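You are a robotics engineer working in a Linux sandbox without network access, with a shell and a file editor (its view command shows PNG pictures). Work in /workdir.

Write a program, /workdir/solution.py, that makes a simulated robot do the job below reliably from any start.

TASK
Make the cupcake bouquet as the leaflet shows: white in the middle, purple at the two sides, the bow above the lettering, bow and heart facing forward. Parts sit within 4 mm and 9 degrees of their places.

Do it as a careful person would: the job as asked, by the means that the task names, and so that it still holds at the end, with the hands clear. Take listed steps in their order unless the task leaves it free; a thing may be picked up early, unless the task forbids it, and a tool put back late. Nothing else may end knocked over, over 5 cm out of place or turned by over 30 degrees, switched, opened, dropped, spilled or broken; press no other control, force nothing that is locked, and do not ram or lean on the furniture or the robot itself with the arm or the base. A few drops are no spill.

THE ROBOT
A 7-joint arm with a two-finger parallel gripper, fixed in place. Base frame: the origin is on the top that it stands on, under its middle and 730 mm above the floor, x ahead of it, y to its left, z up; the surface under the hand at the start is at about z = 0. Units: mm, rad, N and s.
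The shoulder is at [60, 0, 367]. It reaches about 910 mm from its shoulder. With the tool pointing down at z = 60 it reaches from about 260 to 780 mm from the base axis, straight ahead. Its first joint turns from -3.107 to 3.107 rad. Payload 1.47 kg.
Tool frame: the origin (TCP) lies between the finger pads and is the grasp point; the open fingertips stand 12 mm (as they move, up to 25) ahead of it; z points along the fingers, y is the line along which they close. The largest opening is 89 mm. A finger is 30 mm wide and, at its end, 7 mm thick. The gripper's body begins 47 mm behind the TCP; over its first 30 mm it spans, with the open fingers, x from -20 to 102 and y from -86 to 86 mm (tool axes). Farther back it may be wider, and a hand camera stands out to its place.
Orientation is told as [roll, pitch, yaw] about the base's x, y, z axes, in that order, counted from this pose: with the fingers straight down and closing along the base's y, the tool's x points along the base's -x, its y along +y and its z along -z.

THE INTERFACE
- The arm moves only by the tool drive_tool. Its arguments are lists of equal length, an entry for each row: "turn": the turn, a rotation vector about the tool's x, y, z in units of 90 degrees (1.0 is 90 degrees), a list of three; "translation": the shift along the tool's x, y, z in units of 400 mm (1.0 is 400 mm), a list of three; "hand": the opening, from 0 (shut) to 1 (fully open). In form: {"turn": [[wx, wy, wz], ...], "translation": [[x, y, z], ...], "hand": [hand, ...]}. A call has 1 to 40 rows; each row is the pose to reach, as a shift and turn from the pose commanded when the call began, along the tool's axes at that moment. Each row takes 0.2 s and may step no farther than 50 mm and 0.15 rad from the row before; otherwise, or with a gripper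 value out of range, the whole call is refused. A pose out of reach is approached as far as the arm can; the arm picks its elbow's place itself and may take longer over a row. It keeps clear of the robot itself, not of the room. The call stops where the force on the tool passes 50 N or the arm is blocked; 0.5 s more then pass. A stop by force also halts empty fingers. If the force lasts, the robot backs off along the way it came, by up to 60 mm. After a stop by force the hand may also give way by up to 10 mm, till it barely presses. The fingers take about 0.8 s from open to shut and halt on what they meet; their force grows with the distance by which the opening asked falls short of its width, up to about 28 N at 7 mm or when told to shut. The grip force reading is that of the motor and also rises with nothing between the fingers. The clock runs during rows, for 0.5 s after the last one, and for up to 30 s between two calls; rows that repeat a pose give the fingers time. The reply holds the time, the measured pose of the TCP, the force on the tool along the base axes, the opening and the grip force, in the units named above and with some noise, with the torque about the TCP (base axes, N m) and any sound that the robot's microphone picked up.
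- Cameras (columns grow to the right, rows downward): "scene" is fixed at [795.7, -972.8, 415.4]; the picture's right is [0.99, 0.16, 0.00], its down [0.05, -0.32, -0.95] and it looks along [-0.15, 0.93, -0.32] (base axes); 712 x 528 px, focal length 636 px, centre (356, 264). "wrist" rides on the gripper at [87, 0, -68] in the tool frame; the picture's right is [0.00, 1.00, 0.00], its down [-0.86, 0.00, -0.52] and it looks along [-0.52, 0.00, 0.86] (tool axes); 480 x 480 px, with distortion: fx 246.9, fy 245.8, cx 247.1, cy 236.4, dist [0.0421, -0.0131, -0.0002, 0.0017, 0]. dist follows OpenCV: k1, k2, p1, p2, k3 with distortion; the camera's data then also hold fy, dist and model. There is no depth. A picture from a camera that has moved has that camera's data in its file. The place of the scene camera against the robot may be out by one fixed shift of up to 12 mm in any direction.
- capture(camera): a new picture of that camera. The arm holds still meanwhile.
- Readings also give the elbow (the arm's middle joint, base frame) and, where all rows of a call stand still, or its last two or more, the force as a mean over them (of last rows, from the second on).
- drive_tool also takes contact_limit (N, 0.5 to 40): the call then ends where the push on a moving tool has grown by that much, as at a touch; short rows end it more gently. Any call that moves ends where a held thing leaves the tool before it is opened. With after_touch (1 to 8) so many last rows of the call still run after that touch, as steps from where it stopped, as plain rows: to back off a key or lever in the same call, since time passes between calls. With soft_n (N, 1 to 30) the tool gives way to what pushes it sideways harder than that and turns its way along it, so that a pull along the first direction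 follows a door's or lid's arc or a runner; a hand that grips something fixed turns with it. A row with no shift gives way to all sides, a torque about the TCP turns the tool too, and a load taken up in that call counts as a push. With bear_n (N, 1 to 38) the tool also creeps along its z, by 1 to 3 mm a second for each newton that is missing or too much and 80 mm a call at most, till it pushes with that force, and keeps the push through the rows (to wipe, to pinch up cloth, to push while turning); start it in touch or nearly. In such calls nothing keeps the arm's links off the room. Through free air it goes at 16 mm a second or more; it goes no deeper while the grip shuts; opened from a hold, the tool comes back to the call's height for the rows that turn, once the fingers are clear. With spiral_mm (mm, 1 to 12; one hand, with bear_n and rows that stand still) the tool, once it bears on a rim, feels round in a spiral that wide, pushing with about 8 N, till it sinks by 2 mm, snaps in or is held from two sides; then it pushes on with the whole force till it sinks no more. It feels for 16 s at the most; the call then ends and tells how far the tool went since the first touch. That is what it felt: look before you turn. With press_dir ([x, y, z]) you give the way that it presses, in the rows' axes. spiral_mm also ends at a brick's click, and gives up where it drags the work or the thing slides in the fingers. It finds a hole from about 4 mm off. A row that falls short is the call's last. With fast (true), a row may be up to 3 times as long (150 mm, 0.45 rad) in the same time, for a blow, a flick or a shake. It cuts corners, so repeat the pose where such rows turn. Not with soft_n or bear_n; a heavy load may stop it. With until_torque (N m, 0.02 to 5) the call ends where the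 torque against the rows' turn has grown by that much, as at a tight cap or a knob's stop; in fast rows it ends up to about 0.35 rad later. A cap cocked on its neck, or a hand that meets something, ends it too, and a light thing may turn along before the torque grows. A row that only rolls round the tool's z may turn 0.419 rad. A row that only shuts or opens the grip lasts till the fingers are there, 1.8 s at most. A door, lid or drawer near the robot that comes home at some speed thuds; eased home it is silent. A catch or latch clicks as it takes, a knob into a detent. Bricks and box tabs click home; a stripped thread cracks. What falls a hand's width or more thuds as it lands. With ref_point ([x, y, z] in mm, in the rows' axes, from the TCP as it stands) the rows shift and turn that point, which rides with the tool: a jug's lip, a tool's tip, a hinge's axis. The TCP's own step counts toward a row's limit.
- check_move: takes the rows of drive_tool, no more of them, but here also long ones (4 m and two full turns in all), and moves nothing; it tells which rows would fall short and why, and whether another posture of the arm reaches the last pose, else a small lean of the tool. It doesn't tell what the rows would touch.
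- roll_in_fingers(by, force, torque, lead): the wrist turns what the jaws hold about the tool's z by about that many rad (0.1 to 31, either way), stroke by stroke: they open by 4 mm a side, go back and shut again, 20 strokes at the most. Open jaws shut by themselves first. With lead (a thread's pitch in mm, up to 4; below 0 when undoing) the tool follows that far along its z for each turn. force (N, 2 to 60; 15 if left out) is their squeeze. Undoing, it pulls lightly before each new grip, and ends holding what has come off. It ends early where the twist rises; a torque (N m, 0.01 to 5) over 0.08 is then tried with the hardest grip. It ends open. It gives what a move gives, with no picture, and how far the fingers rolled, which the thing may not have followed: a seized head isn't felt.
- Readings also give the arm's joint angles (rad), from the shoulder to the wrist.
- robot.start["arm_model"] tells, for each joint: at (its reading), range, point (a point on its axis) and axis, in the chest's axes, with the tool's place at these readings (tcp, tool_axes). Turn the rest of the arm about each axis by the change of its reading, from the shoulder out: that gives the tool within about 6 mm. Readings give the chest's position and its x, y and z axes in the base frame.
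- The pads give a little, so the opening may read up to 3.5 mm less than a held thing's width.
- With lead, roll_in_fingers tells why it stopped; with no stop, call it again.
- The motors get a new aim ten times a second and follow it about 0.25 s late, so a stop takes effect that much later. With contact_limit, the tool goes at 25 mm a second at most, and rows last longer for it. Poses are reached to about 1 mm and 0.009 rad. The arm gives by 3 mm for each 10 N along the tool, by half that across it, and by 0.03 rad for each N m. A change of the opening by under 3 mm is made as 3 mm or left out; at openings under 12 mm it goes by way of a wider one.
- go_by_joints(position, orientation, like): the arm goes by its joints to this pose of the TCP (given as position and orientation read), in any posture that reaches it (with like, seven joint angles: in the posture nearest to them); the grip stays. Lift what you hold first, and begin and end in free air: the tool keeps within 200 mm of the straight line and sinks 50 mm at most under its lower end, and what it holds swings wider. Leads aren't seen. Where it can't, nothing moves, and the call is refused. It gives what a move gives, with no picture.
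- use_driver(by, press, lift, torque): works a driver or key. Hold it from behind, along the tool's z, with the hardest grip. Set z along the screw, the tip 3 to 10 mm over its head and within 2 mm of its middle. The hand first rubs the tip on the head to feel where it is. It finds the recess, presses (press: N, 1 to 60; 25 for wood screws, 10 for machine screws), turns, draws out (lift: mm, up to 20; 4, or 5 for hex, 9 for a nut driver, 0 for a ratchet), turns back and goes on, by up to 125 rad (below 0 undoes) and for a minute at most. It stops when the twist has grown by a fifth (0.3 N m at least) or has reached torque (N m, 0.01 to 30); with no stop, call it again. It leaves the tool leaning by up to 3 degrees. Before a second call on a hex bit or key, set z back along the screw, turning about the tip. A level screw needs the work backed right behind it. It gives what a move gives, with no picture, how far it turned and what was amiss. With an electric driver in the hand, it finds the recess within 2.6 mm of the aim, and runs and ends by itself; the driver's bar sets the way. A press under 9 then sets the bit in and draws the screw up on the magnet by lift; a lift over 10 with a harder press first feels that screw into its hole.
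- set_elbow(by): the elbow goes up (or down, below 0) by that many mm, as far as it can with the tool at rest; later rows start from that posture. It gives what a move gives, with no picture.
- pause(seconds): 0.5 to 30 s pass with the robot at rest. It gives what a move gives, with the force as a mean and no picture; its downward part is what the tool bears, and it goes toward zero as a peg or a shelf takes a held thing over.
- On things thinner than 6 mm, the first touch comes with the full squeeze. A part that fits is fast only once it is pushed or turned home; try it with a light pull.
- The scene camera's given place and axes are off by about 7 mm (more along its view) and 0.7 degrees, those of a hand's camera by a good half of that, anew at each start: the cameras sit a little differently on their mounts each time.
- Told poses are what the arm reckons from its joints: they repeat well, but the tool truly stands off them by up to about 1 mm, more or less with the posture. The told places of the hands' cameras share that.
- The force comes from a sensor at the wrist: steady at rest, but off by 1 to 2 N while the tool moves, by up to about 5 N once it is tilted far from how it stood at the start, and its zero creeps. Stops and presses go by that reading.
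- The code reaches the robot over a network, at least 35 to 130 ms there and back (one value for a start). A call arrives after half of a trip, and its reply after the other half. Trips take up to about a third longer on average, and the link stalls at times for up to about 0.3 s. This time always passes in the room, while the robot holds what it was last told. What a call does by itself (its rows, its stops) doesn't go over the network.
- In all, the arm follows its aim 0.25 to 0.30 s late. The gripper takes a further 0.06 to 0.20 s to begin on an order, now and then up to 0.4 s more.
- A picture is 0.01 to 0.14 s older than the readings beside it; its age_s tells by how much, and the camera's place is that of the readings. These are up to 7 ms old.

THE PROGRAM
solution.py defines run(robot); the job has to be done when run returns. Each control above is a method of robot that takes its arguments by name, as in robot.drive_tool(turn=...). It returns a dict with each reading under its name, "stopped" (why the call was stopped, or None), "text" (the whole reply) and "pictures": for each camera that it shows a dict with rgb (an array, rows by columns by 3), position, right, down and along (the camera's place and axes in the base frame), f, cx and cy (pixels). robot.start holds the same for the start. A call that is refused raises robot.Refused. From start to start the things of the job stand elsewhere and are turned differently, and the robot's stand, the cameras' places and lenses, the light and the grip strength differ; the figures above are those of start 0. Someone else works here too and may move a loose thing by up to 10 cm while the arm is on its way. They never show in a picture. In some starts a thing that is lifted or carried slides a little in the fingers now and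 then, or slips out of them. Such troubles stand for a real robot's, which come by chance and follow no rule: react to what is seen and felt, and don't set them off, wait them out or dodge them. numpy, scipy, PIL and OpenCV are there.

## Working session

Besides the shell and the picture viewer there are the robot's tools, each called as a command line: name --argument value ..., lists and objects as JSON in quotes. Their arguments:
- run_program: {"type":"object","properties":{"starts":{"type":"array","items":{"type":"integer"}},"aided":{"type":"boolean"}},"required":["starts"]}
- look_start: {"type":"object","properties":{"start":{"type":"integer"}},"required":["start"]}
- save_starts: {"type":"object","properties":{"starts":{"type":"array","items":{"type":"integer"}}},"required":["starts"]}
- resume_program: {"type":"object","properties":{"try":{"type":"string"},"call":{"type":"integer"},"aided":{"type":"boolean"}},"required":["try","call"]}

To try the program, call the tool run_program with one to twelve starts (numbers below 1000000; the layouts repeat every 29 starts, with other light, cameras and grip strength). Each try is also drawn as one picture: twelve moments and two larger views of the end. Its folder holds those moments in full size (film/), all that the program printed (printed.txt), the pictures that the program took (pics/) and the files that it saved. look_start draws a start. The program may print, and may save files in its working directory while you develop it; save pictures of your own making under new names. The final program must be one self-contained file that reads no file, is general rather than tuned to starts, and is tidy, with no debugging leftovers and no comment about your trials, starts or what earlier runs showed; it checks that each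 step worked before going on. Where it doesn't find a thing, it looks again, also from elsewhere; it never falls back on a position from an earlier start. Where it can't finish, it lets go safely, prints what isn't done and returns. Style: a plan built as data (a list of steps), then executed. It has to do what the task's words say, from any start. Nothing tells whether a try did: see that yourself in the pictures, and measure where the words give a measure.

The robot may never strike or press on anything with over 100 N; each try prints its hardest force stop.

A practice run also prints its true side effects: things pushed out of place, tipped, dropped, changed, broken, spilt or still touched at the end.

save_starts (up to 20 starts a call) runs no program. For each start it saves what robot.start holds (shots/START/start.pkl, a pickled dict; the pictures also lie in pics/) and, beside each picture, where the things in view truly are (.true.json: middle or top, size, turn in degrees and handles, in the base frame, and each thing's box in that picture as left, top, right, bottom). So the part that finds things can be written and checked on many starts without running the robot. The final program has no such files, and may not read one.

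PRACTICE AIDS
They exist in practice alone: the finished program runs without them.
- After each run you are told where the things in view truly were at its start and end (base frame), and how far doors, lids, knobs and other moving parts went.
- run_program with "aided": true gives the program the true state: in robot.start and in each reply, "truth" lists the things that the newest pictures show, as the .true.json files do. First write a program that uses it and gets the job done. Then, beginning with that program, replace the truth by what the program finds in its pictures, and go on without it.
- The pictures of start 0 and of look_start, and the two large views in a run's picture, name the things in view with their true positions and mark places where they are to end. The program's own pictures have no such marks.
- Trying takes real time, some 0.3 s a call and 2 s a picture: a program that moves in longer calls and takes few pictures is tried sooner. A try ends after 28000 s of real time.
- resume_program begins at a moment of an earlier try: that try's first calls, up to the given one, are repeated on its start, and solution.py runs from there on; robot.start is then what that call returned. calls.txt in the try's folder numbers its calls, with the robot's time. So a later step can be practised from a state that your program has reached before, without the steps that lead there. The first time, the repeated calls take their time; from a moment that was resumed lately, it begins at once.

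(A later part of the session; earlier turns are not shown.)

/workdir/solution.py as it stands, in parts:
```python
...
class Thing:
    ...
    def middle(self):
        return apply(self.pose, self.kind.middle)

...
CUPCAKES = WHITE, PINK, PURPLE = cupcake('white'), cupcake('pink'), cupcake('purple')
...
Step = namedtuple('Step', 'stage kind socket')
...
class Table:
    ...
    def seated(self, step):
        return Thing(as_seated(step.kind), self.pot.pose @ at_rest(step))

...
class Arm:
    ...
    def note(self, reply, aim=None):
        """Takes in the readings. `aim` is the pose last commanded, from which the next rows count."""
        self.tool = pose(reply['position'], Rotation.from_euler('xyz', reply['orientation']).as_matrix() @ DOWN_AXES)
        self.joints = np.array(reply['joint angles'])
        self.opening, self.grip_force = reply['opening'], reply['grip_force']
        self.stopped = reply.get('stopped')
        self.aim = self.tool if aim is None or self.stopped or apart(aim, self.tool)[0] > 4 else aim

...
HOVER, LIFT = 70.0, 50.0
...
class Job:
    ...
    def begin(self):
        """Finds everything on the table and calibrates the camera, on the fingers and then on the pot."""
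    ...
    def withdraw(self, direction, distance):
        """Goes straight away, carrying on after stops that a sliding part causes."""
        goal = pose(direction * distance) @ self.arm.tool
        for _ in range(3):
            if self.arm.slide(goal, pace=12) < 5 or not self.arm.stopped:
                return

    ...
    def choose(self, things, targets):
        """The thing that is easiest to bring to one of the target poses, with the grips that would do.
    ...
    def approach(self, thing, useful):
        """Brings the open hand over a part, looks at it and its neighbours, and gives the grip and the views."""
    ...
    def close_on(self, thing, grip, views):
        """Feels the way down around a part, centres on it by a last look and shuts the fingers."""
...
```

```bash
cd /workdir && cat src/80_job.py
```

```text
# ---------------------------------------------------------------- doing the job

ATTEMPTS = 6
REGRIPS = 6, 100, 100  # the cost of setting a part down and taking it again, time after time
TOUCH = {kind: dict(contact_limit=3) if kind in CUPCAKES else dict(contact_limit=8, soft_n=1.8) for kind in HOLDS}

Choice = namedtuple('Choice', 'cost thing useful')


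def camera_at(eye, sight, up):
    return pose(eye, axes_along(sight, np.cross(sight, up)))


def sweep(start, shift):
    """Camera poses that cover the table: along an inner ring and back along an outer one."""
    rings = [(480, 470, -26, np.linspace(-100, 80, 5)), (490, 550, 11, np.linspace(75, -105, 7))]
    cameras = []
    for radius, height, lean, azimuths in rings:
        for azimuth in azimuths[::-1] if start > 0 else azimuths:
            outward = about(2, (azimuth + shift) * DEG) @ X
            sight = outward * math.sin(lean * DEG) - Z * math.cos(lean * DEG)
            cameras.append(camera_at(SHOULDER * X + radius * outward + height * Z, sight, outward))
    return cameras


def stand(thing, views, others, reach):
    """A part fitted as standing quite upright, with its score."""
    axes = axes_along(Z, thing.pose[:3, 0] + 1e-3 * X)
    start, spread = Thing(thing.kind, pose(thing.middle - thing.kind.middle, axes)), UPRIGHT.copy()
    if not on_pot(thing):
        low, high = FLOORS[thing.kind]
        start.pose[2, 3], spread[2] = np.clip(start.pose[2, 3], low, high), 0.15 + (high - low) / 6
    return best_fit([start], views, others, spread, reach)


def refit(thing, views, others):
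    """A loose part as close views show it, with its score. One that stands nearly upright is taken to stand quite so."""
    fits = [best_fit([thing], views, others, LOOSE / 2, reach) for reach in (3, 6)]
    if thing.tilt < 25 * DEG:
        fits += [stand(thing, views, others, reach) for reach in (3, 6)]
    if max(score for _, score in fits) < SURE:
        fits.append(settle(thing.kind, thing.middle, views, others, lowest(thing) - 10 if on_pot(thing) else 0))
    seen, score = max(fits, key=lambda pair: pair[1])
    if seen.kind is CUP and seen.tilt > 25 * DEG:  # its bowl has the same outline either way up
        flipped = Thing(CUP, seen.pose @ pose(2 * CUP.middle, about(0, math.pi)))
        seen, score = best_fit([seen, flipped], views, others, LOOSE / 2, 3)
    if seen.tilt < (6 if seen.kind is CUP or on_pot(seen) else 19) * DEG:
        seen, _ = stand(seen, views, others, 4)
    return seen, score


class Held:
    """A part in the fingers: its pose in the tool's frame, its shape as the pads squeeze it, and where it was."""

    def __init__(self, origin, hold, at, opening):
        self.origin, self.kind, self.hold, self.pose = origin, origin.kind, hold, at
        self.squeeze = inv(at) @ np.diag([1, 1 if self.kind in PICKS else opening / hold.width, 1, 1]) @ at

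    def thing(self, tool, seated=False):
        parts = [part.moved(self.squeeze) for part in (as_seated(self.kind) if seated else self.kind).parts]
        return Thing(Kind(self.kind.name, parts, self.kind.middle[2]), tool @ self.pose)

    def seen_in(self, view, seated):
        """The part as a view shows it, and the score of that.

        It counts as having slid or swivelled only if that shows plainly, which it does least along the line of sight.
        """
        def tried(shift, pitch, spread, reach):
            guess = Thing(start.kind, frame @ pose(shift * X, about(1, pitch)) @ inv(frame) @ start.pose)
            return best_fit([guess], [view], [], spread, reach, frame)

        def merit(found):
            return found[1] - min(0.4 * apart(found[0].pose, start.pose)[1], 0.12)

        start = self.thing(view.tool, seated)
        frame = pose(start.middle, axes_along(start.middle - view.eye, view.tool[:3, 0]))
        steady = tried(0, 0, (1, 0.4, 0.05, 0.005, 0.04, 0.005), 4)
        pitches = (0,) if steady[1] > 0.7 else (-0.9, -0.6, -0.3, -0.12, 0, 0.12, 0.3, 0.6, 0.9)
        slid, score = max((tried(shift, pitch, (3, 0.4, 4, 0.005, 0.12 if pitch else 0.03, 0.005), 6)
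                           for shift in (-6, 0, 6) for pitch in pitches), key=merit)
        slid.pose = pose(-1.3 * frame[:3, 2]) @ slid.pose  # rounded edges make a part look a little farther off
        across, _, along = apply(inv(frame), slid.middle)
        way = math.hypot(across, (0.3 if seated else 0.6) * along, 15 * apart(slid.pose, start.pose)[1])
        return (slid, score) if way > 3 and merit((slid, score)) > 1.12 * merit(steady) else steady

    def gauge(self, view):
        """Finds how a pick has slid and swivelled from where its stick and its head end, seen against the rack."""
        def moved(x):
            return pivot @ turn(1, x[0] / 100) @ inv(pivot) @ self.pose @ pose(x[1] * Z)

        def misfit(x):
            tops = [view.project(apply(view.tool @ moved(x), part.points))[:, 1].min() for part in self.kind.parts]
            return norm(np.r_[pixels[ends.argmax(1), 1] - (tops[0], min(tops[1:])), 0.3 * x[1]]) ** 2

        pivot = pose(apply(self.pose, self.kind.middle))
        pixels = view.project(apply(view.tool, np.linspace((-120, 0, 60), (60, 0, 60), 300)))
        head, stick, wood = (likeness(sample(view.rgb, pixels), c) for c in (self.kind.parts[1].colour, 'white', 'wood'))
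        before = np.r_[np.zeros(9), np.ones(8) / 8]
        ends = np.array([np.convolve(inner, before, 'same') * np.convolve(outer, before[::-1], 'same')
                         for inner, outer in ((stick, wood), (head, stick))])
        print('   gauge', ends.max(1), minimize(misfit, np.zeros(2)).x, file=_LOG)
        if ends.max(1).min() > 0.4:
            self.pose = moved(minimize(misfit, np.zeros(2)).x)

    def balls(self):
        return np.array([np.r_[apply(self.pose, z * Z), radius] for z, radius in BULK[self.kind]])


class Job:
    def __init__(self, robot):
        self.robot, self.arm, self.table = robot, Arm(robot), Table()
        self.mount = inv(self.arm.tool) @ camera_pose(robot.start['pictures']['wrist'])
        self.lens = self.held = self.lost = None
        self.work, self.failed = self.arm.tool, []  # tool poses: the latest aim, and those that led to trouble
        self.pot_stayed = False  # it seemed to have moved during this step, but close views denied that

    # looking

    def picture(self):
        return self.robot.capture(camera='wrist')['pictures']['wrist']

    def view(self, picture):
        view = View(picture, self.lens, self.arm.opening)
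        return view.without([self.held.thing(view.tool)]) if self.held else view

    def look(self):
        return self.view(self.picture())

    def sweep_pictures(self, shift=0):
        start = bearing(self.arm.tool[:3, 3])
        self.stand_back()
        pictures = []
        for posture in postures(np.array(sweep(start, shift)) @ inv(self.mount), samples=181):
            with contextlib.suppress(NoWay):
                self.go(posture)
                pictures.append(self.picture())
        return pictures

    def views_of(self, point, distance, slant, count):
        """Views of a point from several sides, each from the handiest pose that is clear."""
        views = []
        for side in around(count) + bearing(point) + math.pi:
            sights = [about(2, side + turned) @ about(1, math.pi - slant * share * DEG) @ Z
                      for turned in (0, -0.5, 0.5) for share in (1, 0.4, -0.4)]
            tools = np.array([camera_at(point - sight * (distance + back), sight, about(2, side + math.pi + roll) @ X)
                              for back in (0, 50, 120) for sight in sights for roll in around(12)]) @ inv(self.mount)
            q = postures(tools)
            tools, q = tools[np.isfinite(q[:, 0])], q[np.isfinite(q[:, 0])]
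            eyes = (tools @ self.mount)[:, :3, 3]
            cost = awkwardness(q) + norm(eyes - point + sights[0] * distance, axis=1) / 40 + tools[:, :2, 0] @ sights[0][:2]
            cost[clearance(*robot_balls(q, self.hand()), self.table.things()) < 30] = np.inf
            if np.isfinite(cost).any():
                with contextlib.suppress(NoWay):
                    self.go(q[cost.argmin()])
                    views.append(self.look())
        return views

    def begin(self):
        """Finds everything on the table and calibrates the camera, on the fingers and then on the pot."""
        table = self.table
        self.arm.slide(pose(Z * max(400 - self.arm.tool[2, 3], 0)) @ self.arm.tool, pace=40)
        pictures = [self.robot.start['pictures']['wrist']] + self.sweep_pictures()
        self.lens = lens_from_fingers(pictures, self.mount)
        views = [self.view(picture) for picture in pictures]
        table.update(views)
        if not table.pot:
            self.find_missing()
        views += self.inspect_pot()
        agreeing = [view for view in views if view.shows(table.pot.middle) and table.pot_stands_at(table.pot.pose, [view])]
        table.pot = fit(table.pot, agreeing, table.around_pot(), FLAT, 6, calibrate=True)
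        table.refine(table.loose + [table.rack], views)
        self.find_missing()

    def find_missing(self, near=None):
        """Looks again, first around a place and then over the whole table, until nothing is missing."""
        held = self.held.kind if self.held else None
        if not held and self.arm.opening < 50:
            self.stand_back()
            self.arm.grip(FULL_OPENING)  # shut fingers hide the middle of the picture
        if near is not None:
            self.table.update(self.views_of(np.r_[near[:2], 40], 380, 20, 3), held)
        for shift in (15, -12):
            if self.table.missing(held):
                self.table.update([self.view(picture) for picture in self.sweep_pictures(shift)], held)

    def inspect_pot(self):
        """Places the pot from close views, and gives those views."""
        table = self.table
        for _ in range(3):
            if not table.pot:
                break
            views = self.views_of(table.pot.middle + 25 * Z, 200 if table.done else 170, 24, 3)
            table.update_pot(views)
            table.update_pot(views[-1:])
            views = [view for view in views if not table.gone(table.pot, [view], table.things(but=table.pot))]
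            pot = fit(Thing(table.bouquet(), table.pot.pose), views, table.around_pot(), FLAT, 5)
            if len(views) > 1 and all(table.pot_stands_at(pot.pose, [view]) for view in views):
                table.pot.pose = pot.pose
                return views
            if not views:
                self.find_missing(table.pot.middle)
        raise Trouble('the pot was not found')

    # moving

    def hand(self):
        """Balls that fill the hand and what it holds."""
        balls = hand_balls(self.arm.opening)
        return np.r_[balls, self.held.balls()] if self.held else balls

    def go(self, posture):
        for _ in range(4):
            if self.arm.travel(posture, self.hand(), self.table.things()):
                return
            if not self.held:
                break
            self.measure_held()
        raise Trouble('the arm was stopped on its way')

    def go_to_work(self, hover, tool):
        """Goes to the posture from which a tool pose is reached."""
        self.work = tool
        self.go(hover)

    def stand_back(self):
        self.go(postures([neutral(bearing(self.arm.tool[:3, 3]))])[0])

    def withdraw(self, direction, distance):
        """Goes straight away, carrying on after stops that a sliding part causes."""
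        goal = pose(direction * distance) @ self.arm.tool
        for _ in range(3):
            if self.arm.slide(goal, pace=12) < 5 or not self.arm.stopped:
                return

    # taking a part

    def choose(self, things, targets):
        """The thing that is easiest to bring to one of the target poses, with the grips that would do.

        Things close to the pot go first, before the bouquet grows over them.
        """
        def effort(choice):
            return choice.cost - 20 * (norm((choice.thing.middle - self.table.pot.middle)[:2]) < 160)

        obstacles = self.table.things(but=things[0] if on_pot(things[0]) else None)
        useful = functools.cache(functools.partial(useful_grips, things[0].kind, targets, obstacles))
        choices = [Choice(grip.cost, thing, useful) for thing in things if (grip := self.grip_for(thing, useful))]
        return min(choices, key=effort, default=Choice(np.inf, None, useful))

    def grip_for(self, thing, useful):
        return best_grip(thing, useful, self.mount[:3, 3], self.table.things(but=thing), self.failed)

    def sight(self, thing, views):
        """Brings the pose of a loose part up to date from close views."""
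        others = self.table.things(but=thing)
        seen, score = refit(thing, views, others)
        if score < LIKELY or self.table.gone(seen, views[-1:], others):
            self.table.forget(thing)
            raise Lost(thing.kind, thing.middle)
        across = thing.pose[:3, 0]
        if thing.kind in PICKS:
            across = seen.pose[:3, 0] * math.copysign(1, seen.pose[:3, 0] @ across)
        thing.pose = pose(seen.pose[:3, 3], axes_along(seen.axis, across))  # of all that look alike, the least turned
        return score

    def approach(self, thing, useful):
        """Brings the open hand over a part, looks at it and its neighbours, and gives the grip and the views."""
        table, views = self.table, []
        if thing.tilt > 12 * DEG:
            views = self.views_of(thing.middle, 190, 30, 3)
            self.sight(thing, views)
        for _ in range(3):
            grip = self.grip_for(thing, useful)
            if not grip:
                break
            print('   grip', f'cost {grip.cost:.1f} w {grip.hold.width} open {grip.opening} lean {math.asin(-grip.tool[2, 0]) / DEG:.0f}', grip.posture, file=_LOG)
            self.arm.grip(grip.opening)
            self.go_to_work(grip.posture, thing.pose @ grip.tool)
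            views.append(self.look())
            self.sight(thing, views)
            nearby = [other for other in table.loose + [table.rack]
                      if other and other is not thing and norm(other.middle - thing.middle) < 130 + other.kind.radius]
            for other in nearby:
                if table.gone(other, views[-1:], table.things(but=other)):
                    table.forget(other)
                    raise Lost(other.kind, other.middle)
            if np.isfinite(taking_costs(thing, grip.tool[None], grip.opening, self.mount[:3, 3], table.things(but=thing))[0][0]):
                distance, angle = apart(self.arm.tool, thing.pose @ grip.tool @ pose(-HOVER * Z))
                if distance < 20 and angle < 12 * DEG:
                    return grip, views
        raise Trouble(f'the {thing.kind.name} cannot be gripped')

    def close_on(self, thing, grip, views):
        """Feels the way down around a part, centres on it by a last look and shuts the fingers."""
        arm = self.arm
        arm.slide(thing.pose @ grip.tool @ pose(-45 * Z))
        if arm.slide(thing.pose @ grip.tool, pace=5, contact_limit=5) > 2.5:
            raise Trouble(f'the hand did not get to the {thing.kind.name}')
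        self.sight(thing, views + [self.look()])
        distance, angle = apart(arm.tool, thing.pose @ grip.tool)
        if distance > 7 or angle > 10 * DEG:
            raise Trouble(f'the {thing.kind.name} has shifted')
        if distance > 1.2 or angle > 1.5 * DEG:
            arm.slide(thing.pose @ grip.tool, pace=3, contact_limit=5)
        for opening in grip.hold.squeeze:
            arm.grip(opening)
        arm.await_steady_grip()
        if abs(arm.opening - grip.hold.width + 1) > 4 and thing.kind not in CUPCAKES:
            raise Trouble(f'the fingers missed the {thing.kind.name}')

    def take(self, thing, useful):
        arm = self.arm
        grip, views = self.approach(thing, useful)
        try:
            self.close_on(thing, grip, views)
        except Trouble:
            arm.grip(grip.opening)
            self.withdraw(-arm.tool[:3, 2], HOVER)
            raise
        self.table.forget(thing)
        off_centre = (inv(arm.tool) @ thing.pose @ grip.tool)[:3, 3] * (1, 0, 1)
        self.held = Held(thing, grip.hold, pose(off_centre) @ inv(grip.tool), arm.opening)
        for stroke in lifts(thing, arm.tool, hand_balls(arm.opening), self.table.things()):
            print('   lift NOTE', stroke, file=_LOG) if stroke[:2].any() else 0
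            self.withdraw(unit(stroke), norm(stroke))
        self.measure_held()

    def measure_held(self, seated=False):
        """Sees how the part sits in the fingers, and gives the view, in which it is then masked out.

        A pick shows too little of itself for that, so it is only felt to be there.
        """
        arm, kind = self.arm, self.held.kind
        view = View(self.picture(), self.lens, arm.opening)
        start = self.held.thing(view.tool)
        seen, score = (start, 0) if kind in PICKS else self.held.seen_in(view, seated)
        felt = arm.grip_force > 0.45 and (kind in CUPCAKES or arm.opening > arm.asked + 2)
        print('   held', f'{score:.2f}', self.arm.opening, self.arm.grip_force, (seen.middle - start.middle) @ view.tool[:3, :3], untwist(seen.pose @ inv(start.pose))[3:] @ view.tool[:3, :3] / DEG, 'NOTE' if norm(seen.middle - start.middle) > 2.5 or 0 < score < 0.35 else '', file=_LOG)
        if not felt and (kind not in CUPCAKES or score < FAINT):
            self.held = None
            raise Lost(kind, start.middle)
        if score > FAINT and max(norm(seen.middle - start.middle), apart(seen.pose, start.pose)[0]) > 1:
            self.held.pose = inv(view.tool) @ seen.pose
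        return view.without([seen])

    def gauge_pick(self):
        """Measures the held pick over the rack, against whose wood its stick shows, unless its head hides that."""
        pick = self.held.thing(np.eye(4))
        if self.table.rack and angle_between(pick.axis, self.mount[:3, 3] - pick.middle) > 30 * DEG:
            if self.hover_over(self.table.rack.pose @ pose(block((0, 35), (0, -15), [10]))) is not None:
                self.held.gauge(View(self.picture(), self.lens))

    def fetch(self, step):
        """Takes a part for a step. One that is hard to bring to its place is first set down in a handier way."""
        table, kind = self.table, step.kind
        for regrip in REGRIPS[1:] if kind in PICKS else REGRIPS:
            if not any(thing.kind is kind for thing in table.loose):
                self.find_missing()
            things = [thing for thing in table.loose if thing.kind is kind]
            things = [thing for thing in things if on_pot(thing)] or things
            if not things:
                raise Trouble(f'no {kind.name} was found')
            direct = self.choose(things, [table.seated(step).pose])
            if direct.cost > regrip + 4 and self.set_aside(things, direct.useful, direct.cost - regrip):
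                continue
            if not direct.thing:
                break
            return self.take(direct.thing, direct.useful)
        raise Trouble(f'no {kind.name} can be gripped')

    def set_aside(self, things, useful, budget):
        """Puts one of the things where a useful grip can take it, if that is worth it, and tells whether it did."""
        kind = things[0].kind
        for tilt in SET_DOWN[kind]:
            rests = lying_poses(kind, self.table.free_spot(), tilt)
            rests = [at for at in rests if self.grip_for(Thing(kind, at), useful)] or rests
            choice = self.choose(things, rests)
            if choice.cost < budget:
                self.take(choice.thing, choice.useful)
                self.put_down(rests)
                return True
        return False

    # putting a part in its place

    def locate_seat(self, step, views):
        """Where a step's part has to go as these views see it, which cancels what the arm is off by just here."""
        table = self.table
        others = table.things(but=table.pot)
        pot = fit(table.pot, views, others, (1.5, 1.5, 0.5, 0.002, 0.002, 0.012), 5)
        print('   pot', round(evidence(Thing(table.bouquet(), pot.pose), views[-1:], table.around_pot()), 2), untwist(inv(table.pot.pose) @ pot.pose) / (1, 1, 1, DEG, DEG, DEG), file=_LOG)
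        if not table.pot_stands_at(pot.pose, views[-1:]) or apart(pot.pose, table.pot.pose)[0] > 3:
            if not self.pot_stayed:
                raise Lost(POT, table.pot.middle)
            pot = table.pot
        if step.kind not in CUPCAKES:
            return pot.pose @ seat(step)
        under = Step(1, CUP, step.socket)
        cup = fit(Thing(CUP, pot.pose @ seat(under)), views, table.things(but=under), (1, 1, 0.3, 0.01, 0.01, 0.01), 3)
        return cup.pose @ inv(seat(under)) @ seat(step)

    def hover_over(self, targets):
        """Carries the held part over the handiest of the targets, and gives the pose that it is to take, or None."""
        grip = inv(self.held.pose)
        ends, (costs,), (hovers,) = placings(self.held.kind, grip[None], self.held.hold.width, targets, self.table.things())
        costs += 0.15 * norm(hovers - self.arm.joints, axis=1) + sum(8 * alike(ends @ grip, tool) for tool in self.failed)
        if not np.isfinite(costs).any():
            return None
        best = np.nanargmin(costs)
        self.go_to_work(hovers[best], ends[best] @ grip)
        return ends[best]

    def lower_into(self, step, target):
        """Lowers the held part into its place and tells whether it went in.

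        A stem that lands on the socket's rim is let slide down the chamfer.
        """
        arm, axis = self.arm, target[:3, 2]

        def height():
            return (arm.tool @ self.held.pose - target)[:3, 3] @ axis

        arm.slide(target @ inv(self.held.pose), pace=1.8, **TOUCH[step.kind])
        if step.kind not in CUPCAKES and height() > 12:
            self.measure_held()
            arm.bear(-axis, bear_n=5, soft_n=1.2)
            arm.slide(pose(-height() * axis) @ arm.tool, pace=1.8, **TOUCH[step.kind])
        self.measure_held(seated=True)
        if step.kind in PICKS:
            return height() < 12 and self.resists(-self.table.seated(step).pose[:3, 1])
        foot = arm.tool @ self.held.pose
        return height() < 3.5 and apart(foot, target)[0] < 7 and angle_between(foot[:3, 2], axis) < 10 * DEG

    def resists(self, direction):
        """Whether the held pick resists a light push, as it does once its stick is in the socket."""
        home = self.arm.aim
        left = self.arm.slide(pose(9 * direction) @ home, pace=0.6, contact_limit=2)
        print('   tug', 9 - left, bool(self.arm.stopped), file=_LOG)
        self.arm.slide(home)
        return left > 2

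    def insert(self, step):
        """Puts the held part in its place, and tells whether it went in."""
        arm = self.arm
        planned = self.table.seated(step).pose
        end = self.hover_over([planned])
        if end is None:
            self.put_down(None if step.kind in PICKS else [])
            raise Trouble(f'the {step.kind.name} needs another grip')
        spin, depth = inv(planned) @ end, SEAT_DEPTH[step.kind]
        views = [self.measure_held()]
        target = self.locate_seat(step, views) @ spin
        top, across = arm.tool[:3, 3], self.held.pose[1, :3]
        try:
            for x, y, _ in NUDGES @ np.array([np.cross(across, Z), across]):
                if arm.slide(target @ pose((x, y, depth + 12)) @ inv(self.held.pose), pace=5, contact_limit=3) > 5:
                    break
                target = self.locate_seat(step, views + [self.measure_held()]) @ spin
                arm.slide(target @ pose((x, y, depth + 4)) @ inv(self.held.pose), pace=4, contact_limit=3)
                if self.lower_into(step, target @ pose((x, y, 0))):
                    self.release()
                    self.table.done.append(step)
                    return True
                self.withdraw(target[:3, 2], depth + 8 - (arm.tool @ self.held.pose - target)[:3, 3] @ target[:3, 2])
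            return False
        finally:
            self.withdraw(target[:3, 2], (top - arm.tool[:3, 3]) @ target[:3, 2])

    def put_down(self, targets=None):
        """Puts the held part at one of the target poses or back where it stood; failing that, on a free spot."""
        kind, origin = self.held.kind, self.held.origin
        home = [origin.pose] if origin.tilt < 12 * DEG and not on_pot(origin) else []
        spare = [lying_poses(kind, self.table.free_spot(), tilt) for tilt in SET_DOWN[kind]]
        for poses in filter(None, [home if targets is None else targets, *spare]):
            end = self.hover_over(poses)
            if end is not None:
                self.measure_held()
                return self.let_down(end @ inv(self.held.pose))
        raise Trouble(f'the {kind.name} cannot be set down')

    def let_down(self, goal):
        """Lowers the tool towards a pose until the held part touches, and leaves the part there."""
        self.arm.slide(goal, pace=2, **TOUCH[self.held.kind])
        self.table.loose.append(Thing(self.held.kind, self.arm.tool @ self.held.pose))
        self.release()
        self.withdraw(Z, HOVER)

    def release(self):
        self.arm.grip(self.held.hold.width + RELEASE)
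        self.held = None

    # checking

    def sits_right(self, step, views):
        wanted = self.table.seated(step)
        seen, score = best_fit([wanted], views, self.table.things(but=step), LOOSE / 4, 5)
        print('   seat', step.kind.name, step.socket, len(views), f'score {score:.2f} tilt {angle_between(seen.axis, wanted.axis) / DEG:.1f} {apart(seen.pose, wanted.pose)[1] / DEG:.1f}', apply(inv(wanted.pose), seen.middle) - seen.kind.middle, '' if score > LIKELY and in_place(seen, wanted) else 'NOTE', file=_LOG)
        return score > LIKELY and in_place(seen, wanted)

    def check_seat(self, step, views):
        """Makes sure that a step's part sits in its place; if further views deny it, the part is sought anew."""
        if not self.sits_right(step, views) and not self.sits_right(step, self.inspect_pot()):
            self.table.done.remove(step)
            raise Lost(step.kind, self.table.seated(step).middle)

    def review(self):
        views = self.inspect_pot()
        for step in [step for step in self.table.done if step.kind is not CUP]:
            self.check_seat(step, views)

    # working through the plan

    def recover(self):
        """Seeks what was last found to be gone."""
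        lost, self.lost = self.lost, None
        self.pot_stayed = False
        if lost and lost.kind is POT:
            self.inspect_pot()
            self.pot_stayed = norm(self.table.pot.middle - lost.place) < 2
        elif lost:
            self.find_missing(lost.place)

    def attempt(self, step):
        if self.held and self.held.kind is not step.kind:
            self.put_down()
        if not self.held:
            self.fetch(step)
        if not self.insert(step):
            if step.kind in PICKS:
                self.gauge_pick()
            raise Trouble(f'the {step.kind.name} did not go in')
        self.check_seat(step, [self.look()])

    def next_step(self, plan, failures):
        """Stage follows stage; a step that fails waits until the others of its stage have had their turn."""
        def urgency(step):
            return step.stage, bool(self.held) and self.held.kind is not step.kind, failures[step] // 2

        return min((step for step in plan if step not in self.table.done), key=urgency, default=None)

    def execute(self, plan):
        failures = Counter()
        while True:
            step = None
            try:
                self.recover()
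                step = self.next_step(plan, failures)
                if not step:
                    return self.review()
                self.attempt(step)
            except Trouble as trouble:
                self.lost = trouble if isinstance(trouble, Lost) else None
                self.failed.append(self.work)
                failures[step] += 1
                if failures[step] == ATTEMPTS:
                    raise

    def finish(self):
        """Leaves the hand empty and clear of everything."""
        with contextlib.suppress(Trouble):
            if self.held:
                self.put_down()
        if self.held:
            self.let_down(pose(-lowest(self.held.thing(self.arm.tool)) * Z) @ self.arm.tool)
        with contextlib.suppress(Trouble):
            self.stand_back()


def run(robot):
    job = Job(robot)
    try:
        job.begin()
        job.execute(PLAN)
    except (Trouble, robot.Refused) as trouble:
        left = [f'{step.kind.name} ({step.socket})' for step in PLAN if step not in job.table.done]
        print(f'Stopped because {trouble}. Not done: {", ".join(left) or "the last check"}.')
    job.finish()
```

```bash
cd /workdir && cat dev/wrap.py | head -80; cat dev/build.sh; cat src/55_plan.py
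```

```text
# ======== dev wrapper
import pickle as _pk, time as _time, sys as _sys, traceback as _tb
_LOG=open('dev.txt','w',buffering=1)
np.set_printoptions(precision=2,suppress=True,linewidth=170)
class Rec:
    def __init__(s,r):
        s._r=r; s.Refused=r.Refused; s.start=r.start; s.log=[('start',{},s._strip(r.start))]; s.pics=1
    def _strip(s,d):
        return {k:({c:{a:b for a,b in p.items() if a!='rgb'} for c,p in v.items()} if k=='pictures' else v) for k,v in d.items()}
    def __getattr__(s,n):
        def f(**k):
            tag='/'.join(x.name for x in _tb.extract_stack()[:-1] if x.filename==_tb.extract_stack()[-1].filename and x.name not in('run','_run','g','picture','look','drive','<module>'))
            try: d=getattr(s._r,n)(**k)
            except s.Refused as e:
                s.log.append((n,k,str(e))); print(len(s.log)-1,'REFUSED',tag,str(e)[:200],np.round(k.get('position',0)),np.round(k.get('like',0),2),file=_LOG); raise
            e=s._strip(d); e['tag']=tag
            J=_JOB[0] if _JOB else None
            if n=='capture' and J:
                s.pics+=1; T=J.table
                e['world']=dict(error=J.lens.error.copy() if J.lens else None,cast=J.lens.cast if J.lens else None,things=[(t.kind.name,t.pose.copy()) for t in [T.pot,T.rack,T.leaflet]+T.loose if t],done=[globals().get("_FULL",PLAN).index(x) for x in T.done],held=(J.held.kind.name,J.held.pose.copy()) if J.held else None)
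            s.log.append((n,k,e))
            if d.get('stopped') or d.get('sound'): print(len(s.log)-1,'STOP',tag,d.get('stopped'),d.get('sound'),d.get('force'),file=_LOG)
            return d
        return f
_JOB=[]; _REC=[]
def _fmt(x):
    if isinstance(x,Thing): return f'<{x.kind.name} {x.middle.round(1)} t{angle_between(x.axis,Z)/DEG:.1f}>'
    if isinstance(x,Step): return f'{x.kind.name}@{x.socket}'
    if isinstance(x,Kind): return x.name
    if isinstance(x,(float,np.floating)): return f'{x:.2f}'
    if isinstance(x,(list,tuple)): return '['+' '.join(_fmt(y) for y in x[:8])+']'
    if isinstance(x,np.ndarray): return str(x) if x.size<8 else 'T'+str(x[:3,3].round(1)) if x.shape==(4,4) else 'A'
    if isinstance(x,View): return 'V'
    return str(x)[:60]
def _trace(cls,name):
    f=getattr(cls,name,None)
    if f is None: return
    def g(s,*a,**k):
        t0=_time.process_time()
        try: r=f(s,*a,**k)
        except Exception as e:
            print(f'c{len(_REC[0].log)-1} p{_REC[0].pics-1}',name,_fmt(a),'RAISED',repr(e),file=_LOG); raise
        print(f'c{len(_REC[0].log)-1} p{_REC[0].pics-1}',name,_fmt(a),'->',_fmt(r),f'({_time.process_time()-t0:.1f}s)',file=_LOG)
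        if name=='update': print('    ',_fmt([s.pot,s.rack,s.leaflet]),' '.join(_fmt(t) for t in s.loose),'MISSING' if s.missing(*a[1:]) else '',[k.name for k in s.missing(*a[1:])],file=_LOG)
        return r
    setattr(cls,name,g)
for _n in 'begin attempt approach sight take measure_held insert check_seat put_down find_missing inspect_pot locate_seat review gauge_pick'.split(): _trace(Job,_n)
_trace(Table,'update')
_i0=Job.__init__
def _i(s,r): _i0(s,r); _JOB.append(s)
Job.__init__=_i
_run=run
def run(robot):
    r=Rec(robot); _REC.append(r); t0=_time.time()
    try: _run(r)
    except Exception: _tb.print_exc(file=_LOG); raise
    finally:
        _pk.dump(r.log,open('log.pkl','wb')); print('real',round(_time.time()-t0),'cpu',round(_time.process_time()),'calls',len(r.log),'pics',r.pics,file=_LOG)
#!/bin/sh
cd /workdir
if [ "$1" = final ]; then cat src/*.py | grep -v 'file=_LOG' > solution.py; else cat src/*.py dev/wrap.py > solution.py; fi
python3 -m py_compile solution.py && rm -rf __pycache__; wc -l solution.py


# ---------------------------------------------------------------- the plan, in the leaflet's order

Step = namedtuple('Step', 'stage kind socket')

PLAN = [Step(1, CUP, name) for name in ROUND_SOCKETS] + [
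    Step(2, PURPLE, 'left'),
    Step(2, PURPLE, 'right'),
    Step(2, PINK, 'back left'),
    Step(2, PINK, 'back right'),
    Step(2, PINK, 'front left'),
    Step(2, PINK, 'front right'),
    Step(2, WHITE, 'middle'),
    Step(3, HEART, 'back'),
    Step(4, BOW, 'front')]

FOOT_HEIGHT = {CUP: -20, HEART: -22, BOW: -22, WHITE: 3, PINK: 3, PURPLE: 3}  # over the socket's mouth
SEAT_DEPTH = {CUP: 20, HEART: 22, BOW: 22, WHITE: 13, PINK: 13, PURPLE: 13}  # how far a part goes in
NUDGES = [(0, 0), (3.3, 0), (-3.3, 0), (6.6, 0), (-6.6, 0), (0, 2), (0, -2)]  # aims in turn: along the pads, across them
SAG = {BOW: turn(0, 1.7 * DEG), **{kind: pose((0, -2.2, 0.5), about(0, 1.5 * DEG)) for kind in CUPCAKES}}


def seat(step):
    """Where a step's part belongs, in the pot's frame."""
    return SOCKETS[step.socket] @ pose(FOOT_HEIGHT[step.kind] * Z)


def at_rest(step):
    """Where it comes to rest: in a leaning seat with some play, a part settles against the lower wall."""
    return seat(step) @ SAG[step.kind] if step.kind in SAG and step.socket != 'middle' else seat(step)


def in_place(thing, wanted):
    """Whether a part sits within 4 mm and 9 degrees. A pick's head sways by 3 mm more, as its stick has play."""
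    sway, turned = (3, apart(thing.pose, wanted.pose)[1]) if thing.kind in PICKS else (0, 0)
    return (norm(thing.middle - wanted.middle) < 4 + sway and angle_between(thing.axis, wanted.axis) < 9 * DEG
            and min(turned, math.pi - turned) < 9 * DEG)


# ---------------------------------------------------------------- what stands on the table

class Table:
    def __init__(self):
        self.pot = self.rack = self.leaflet = None
        self.pot_gone = True  # if it has been seen, its last place is kept clear of all the same
        self.loose = []
        self.done = []
        self.ground = []  # places where parts have stood, and so where there is table

    def seated(self, step):
        return Thing(as_seated(step.kind), self.pot.pose @ at_rest(step))

    def around_pot(self):
        return [thing for thing in [STAND, self.rack, self.leaflet] + self.loose if thing]

    def things(self, but=None):
        """Everything known, but for one thing or one step's part."""
        seated = [self.seated(step) for step in self.done if step != but and self.pot]
        return [thing for thing in self.around_pot() + [self.pot] + seated if thing and thing is not but]

    def bouquet(self):
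        """The pot and all that has been put on it, as one shape."""
        parts = [part.moved(at_rest(step)) for step in self.done for part in as_seated(step.kind).parts]
        return Kind('bouquet', POT.parts + parts, POT.middle[2])

    def missing(self, held=None):
        wanted = Counter(step.kind for step in PLAN if step not in self.done)
        wanted.update({POT: self.pot_gone, RACK: not self.rack, LEAFLET: not self.leaflet})
        return wanted - Counter([thing.kind for thing in self.loose] + [held])

    @staticmethod
    def gone(thing, views, others):
        """Whether the views plainly show that a thing is no longer where it was."""
        near = [view for view in views if view.shows(thing.middle) and norm(view.eye - thing.middle) < 650]
        colour, area = coverage(thing, near, others)
        return area > 300 and colour < 0.45

    def update(self, views, held=None):
        """Takes in what a set of views from above shows, and seeks what is missing."""
        self.update_pot(views)
        for thing in [thing for thing in self.loose + [self.rack] if thing]:
            seeing = [view for view in views if view.shows(thing.middle)]
            others = self.things(but=thing)
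            if len(seeing) > 1 and evidence(thing, seeing, others) < 0.25 or self.gone(thing, views, others):
                self.forget(thing)
        for kind in (CUP, LEAFLET, PURPLE, PINK, HEART, BOW, RACK, WHITE):
            if kind is LEAFLET:
                self.leaflet = find_leaflet(views, self.things(but=self.leaflet)) or self.leaflet
            elif kind is RACK:
                self.rack = self.rack or find_fixture(RACK, views, self.things())
            else:
                self.loose += find_parts(kind, self.missing(held)[kind], views, self.things())
        for kind in self.missing(held) if self.pot and self.ground else ():
            self.search_pot(kind, [view for view in views if view.shows(self.pot.middle)])
        self.ground = self.ground or [thing.middle[:2] for thing in self.loose]
        picks = [thing.middle for thing in self.loose if thing.kind in PICKS]
        if self.rack and picks and apply(inv(self.rack.pose), picks)[:, 0].min() > 50:
            self.rack.pose = self.rack.pose @ turn(2, math.pi)  # the picks stand at the rack's -x end

    def pot_stands_at(self, at, views):
        """Whether the views show the pot, and on the whole what has been put on it, at this pose."""
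        seated = [Thing(step.kind, at @ at_rest(step)) for step in self.done]
        bare = evidence(Thing(POT, at), views, self.around_pot() + seated)
        return bare + evidence(Thing(self.bouquet(), at), views, self.around_pot()) > 2 * FAINT

    def update_pot(self, views):
        seeing = [view for view in views if not self.pot or view.shows(self.pot.middle)]
        if seeing and not (self.pot and self.pot_stands_at(self.pot.pose, seeing)):
            found = find_fixture(POT, views, self.around_pot(), self.bouquet())
            self.pot = Thing(POT, found.pose) if found else self.pot
        if seeing:
            self.pot_gone = not self.pot or self.gone(self.pot, seeing, self.things(but=self.pot))

    def search_pot(self, kind, views):
        """Seeks a part that has come down on the pot; if that happens to be its place, the step is done."""
        stages = {step.stage for step in PLAN if step.kind is kind}
        vacant = [step for step in PLAN if step not in self.done and step.stage in stages]
        if not vacant or len(views) < 2:
            return
        known = self.things()
        found = [best_fit([self.seated(step._replace(kind=kind)) for step in vacant], views, known, LOOSE, 10)]
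        found += [settle(kind, at[:3, 3], views, known, floor) for floor in (80, 115)
                  for at in candidates(kind, views, known, 3, floor) if norm((at - self.pot.pose)[:2, 3]) < 110]
        thing, score = max(found, key=lambda pair: pair[1])
        print('   on pot NOTE', kind.name, score, apply(inv(self.pot.pose), thing.middle), thing.axis, file=_LOG)
        if score > LIKELY:
            steps = [step for step in vacant if step.kind is kind and in_place(thing, self.seated(step))]
            self.done.append(steps[0]) if steps else self.loose.append(Thing(kind, thing.pose))

    def refine(self, things, views):
        for thing in filter(None, things):
            seeing = sorted((view for view in views if view.shows(thing.middle)), key=lambda view: norm(view.eye - thing.middle))
            thing.pose = fit(thing, seeing[:5], self.things(but=thing), FLAT if thing is self.rack else LOOSE / 3, 4).pose

    def free_spot(self):
        """A place on the table with room around it, within easy reach."""
        places = np.concatenate([np.linspace(a, b, 5) for a, b in itertools.product(self.ground, self.ground)])
        room = np.min([norm(places - thing.middle[:2], axis=1) - thing.kind.radius
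                       for thing in self.things() if thing is not STAND], 0)
        return places[np.argmax(np.minimum(room, 110) - np.abs(norm(places, axis=1) - 520) / 4)]

    def forget(self, thing):
        if thing is self.rack:
            self.rack = None
        else:
            self.loose.remove(thing)
```

```bash
cd /workdir && cat > dev/x_squeeze.py <<'E'

SCH={'A':(52,43.3),'B':(52,46.5,43.3),'F':(52,48.7,45.4),'G':(52,44.5),'H':(51,47.7,44.4),'I':(52,45.5),'J':(53,49.7,46.4)}
def run(robot):
    job=Job(robot); job.begin(); arm=job.arm; T=job.table
    cakes=[t for t in T.loose if t.kind in CUPCAKES]
    names=list(SCH); k0=int(robot.start['position'][0]*10)%7
    for i,thing in enumerate(cakes):
        name=names[(i+k0)%7]
        try:
            ch=job.choose([thing],[T.seated(Step(2,thing.kind,'middle')).pose])
            grip,views=job.approach(thing,ch.useful)
            job.close_on(thing,grip._replace(hold=grip.hold._replace(squeeze=())),views)
        except Trouble as e:
            print(name,e); continue
        out=[]
        for rep in range(12):
            arm.grip(57); F=[]; L=False
            for o in SCH[name]:
                arm.grip(o); F.append((arm.opening,arm.grip_force)); L|=bool(arm.stopped)
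            n=0
            while n<2 or n<20 and not (np.ptp(F[-3:],axis=0)<(0.6,1.5)).all():
                arm.note(robot.pause(seconds=.6),arm.aim); F.append((arm.opening,arm.grip_force)); n+=1
            F=np.array(F); c=L or n>2 or F[:,1].max()>5
            out.append((c,F[:,1].max(),F[-1,0],F[-3:,1].mean(),n))
        out=np.array(out)
        print(name,thing.middle[:2].round(),'chatter',''.join('*' if c else '.' for c in out[:,0]),'max',out[:,1].max(),'first',out[0,2],out[0,3].round(1),'last',out[-3:,2].mean().round(1),out[-3:,3].mean().round(1),'extra',int((out[:,4]-2).sum()))
        arm.grip(grip.opening); job.withdraw(-arm.tool[:3,2],HOVER)
E
cat src/*.py | grep -v 'file=_LOG' > solution.py; cat dev/x_squeeze.py >> solution.py; python3 -m py_compile solution.py
```

```text
(no output)
```

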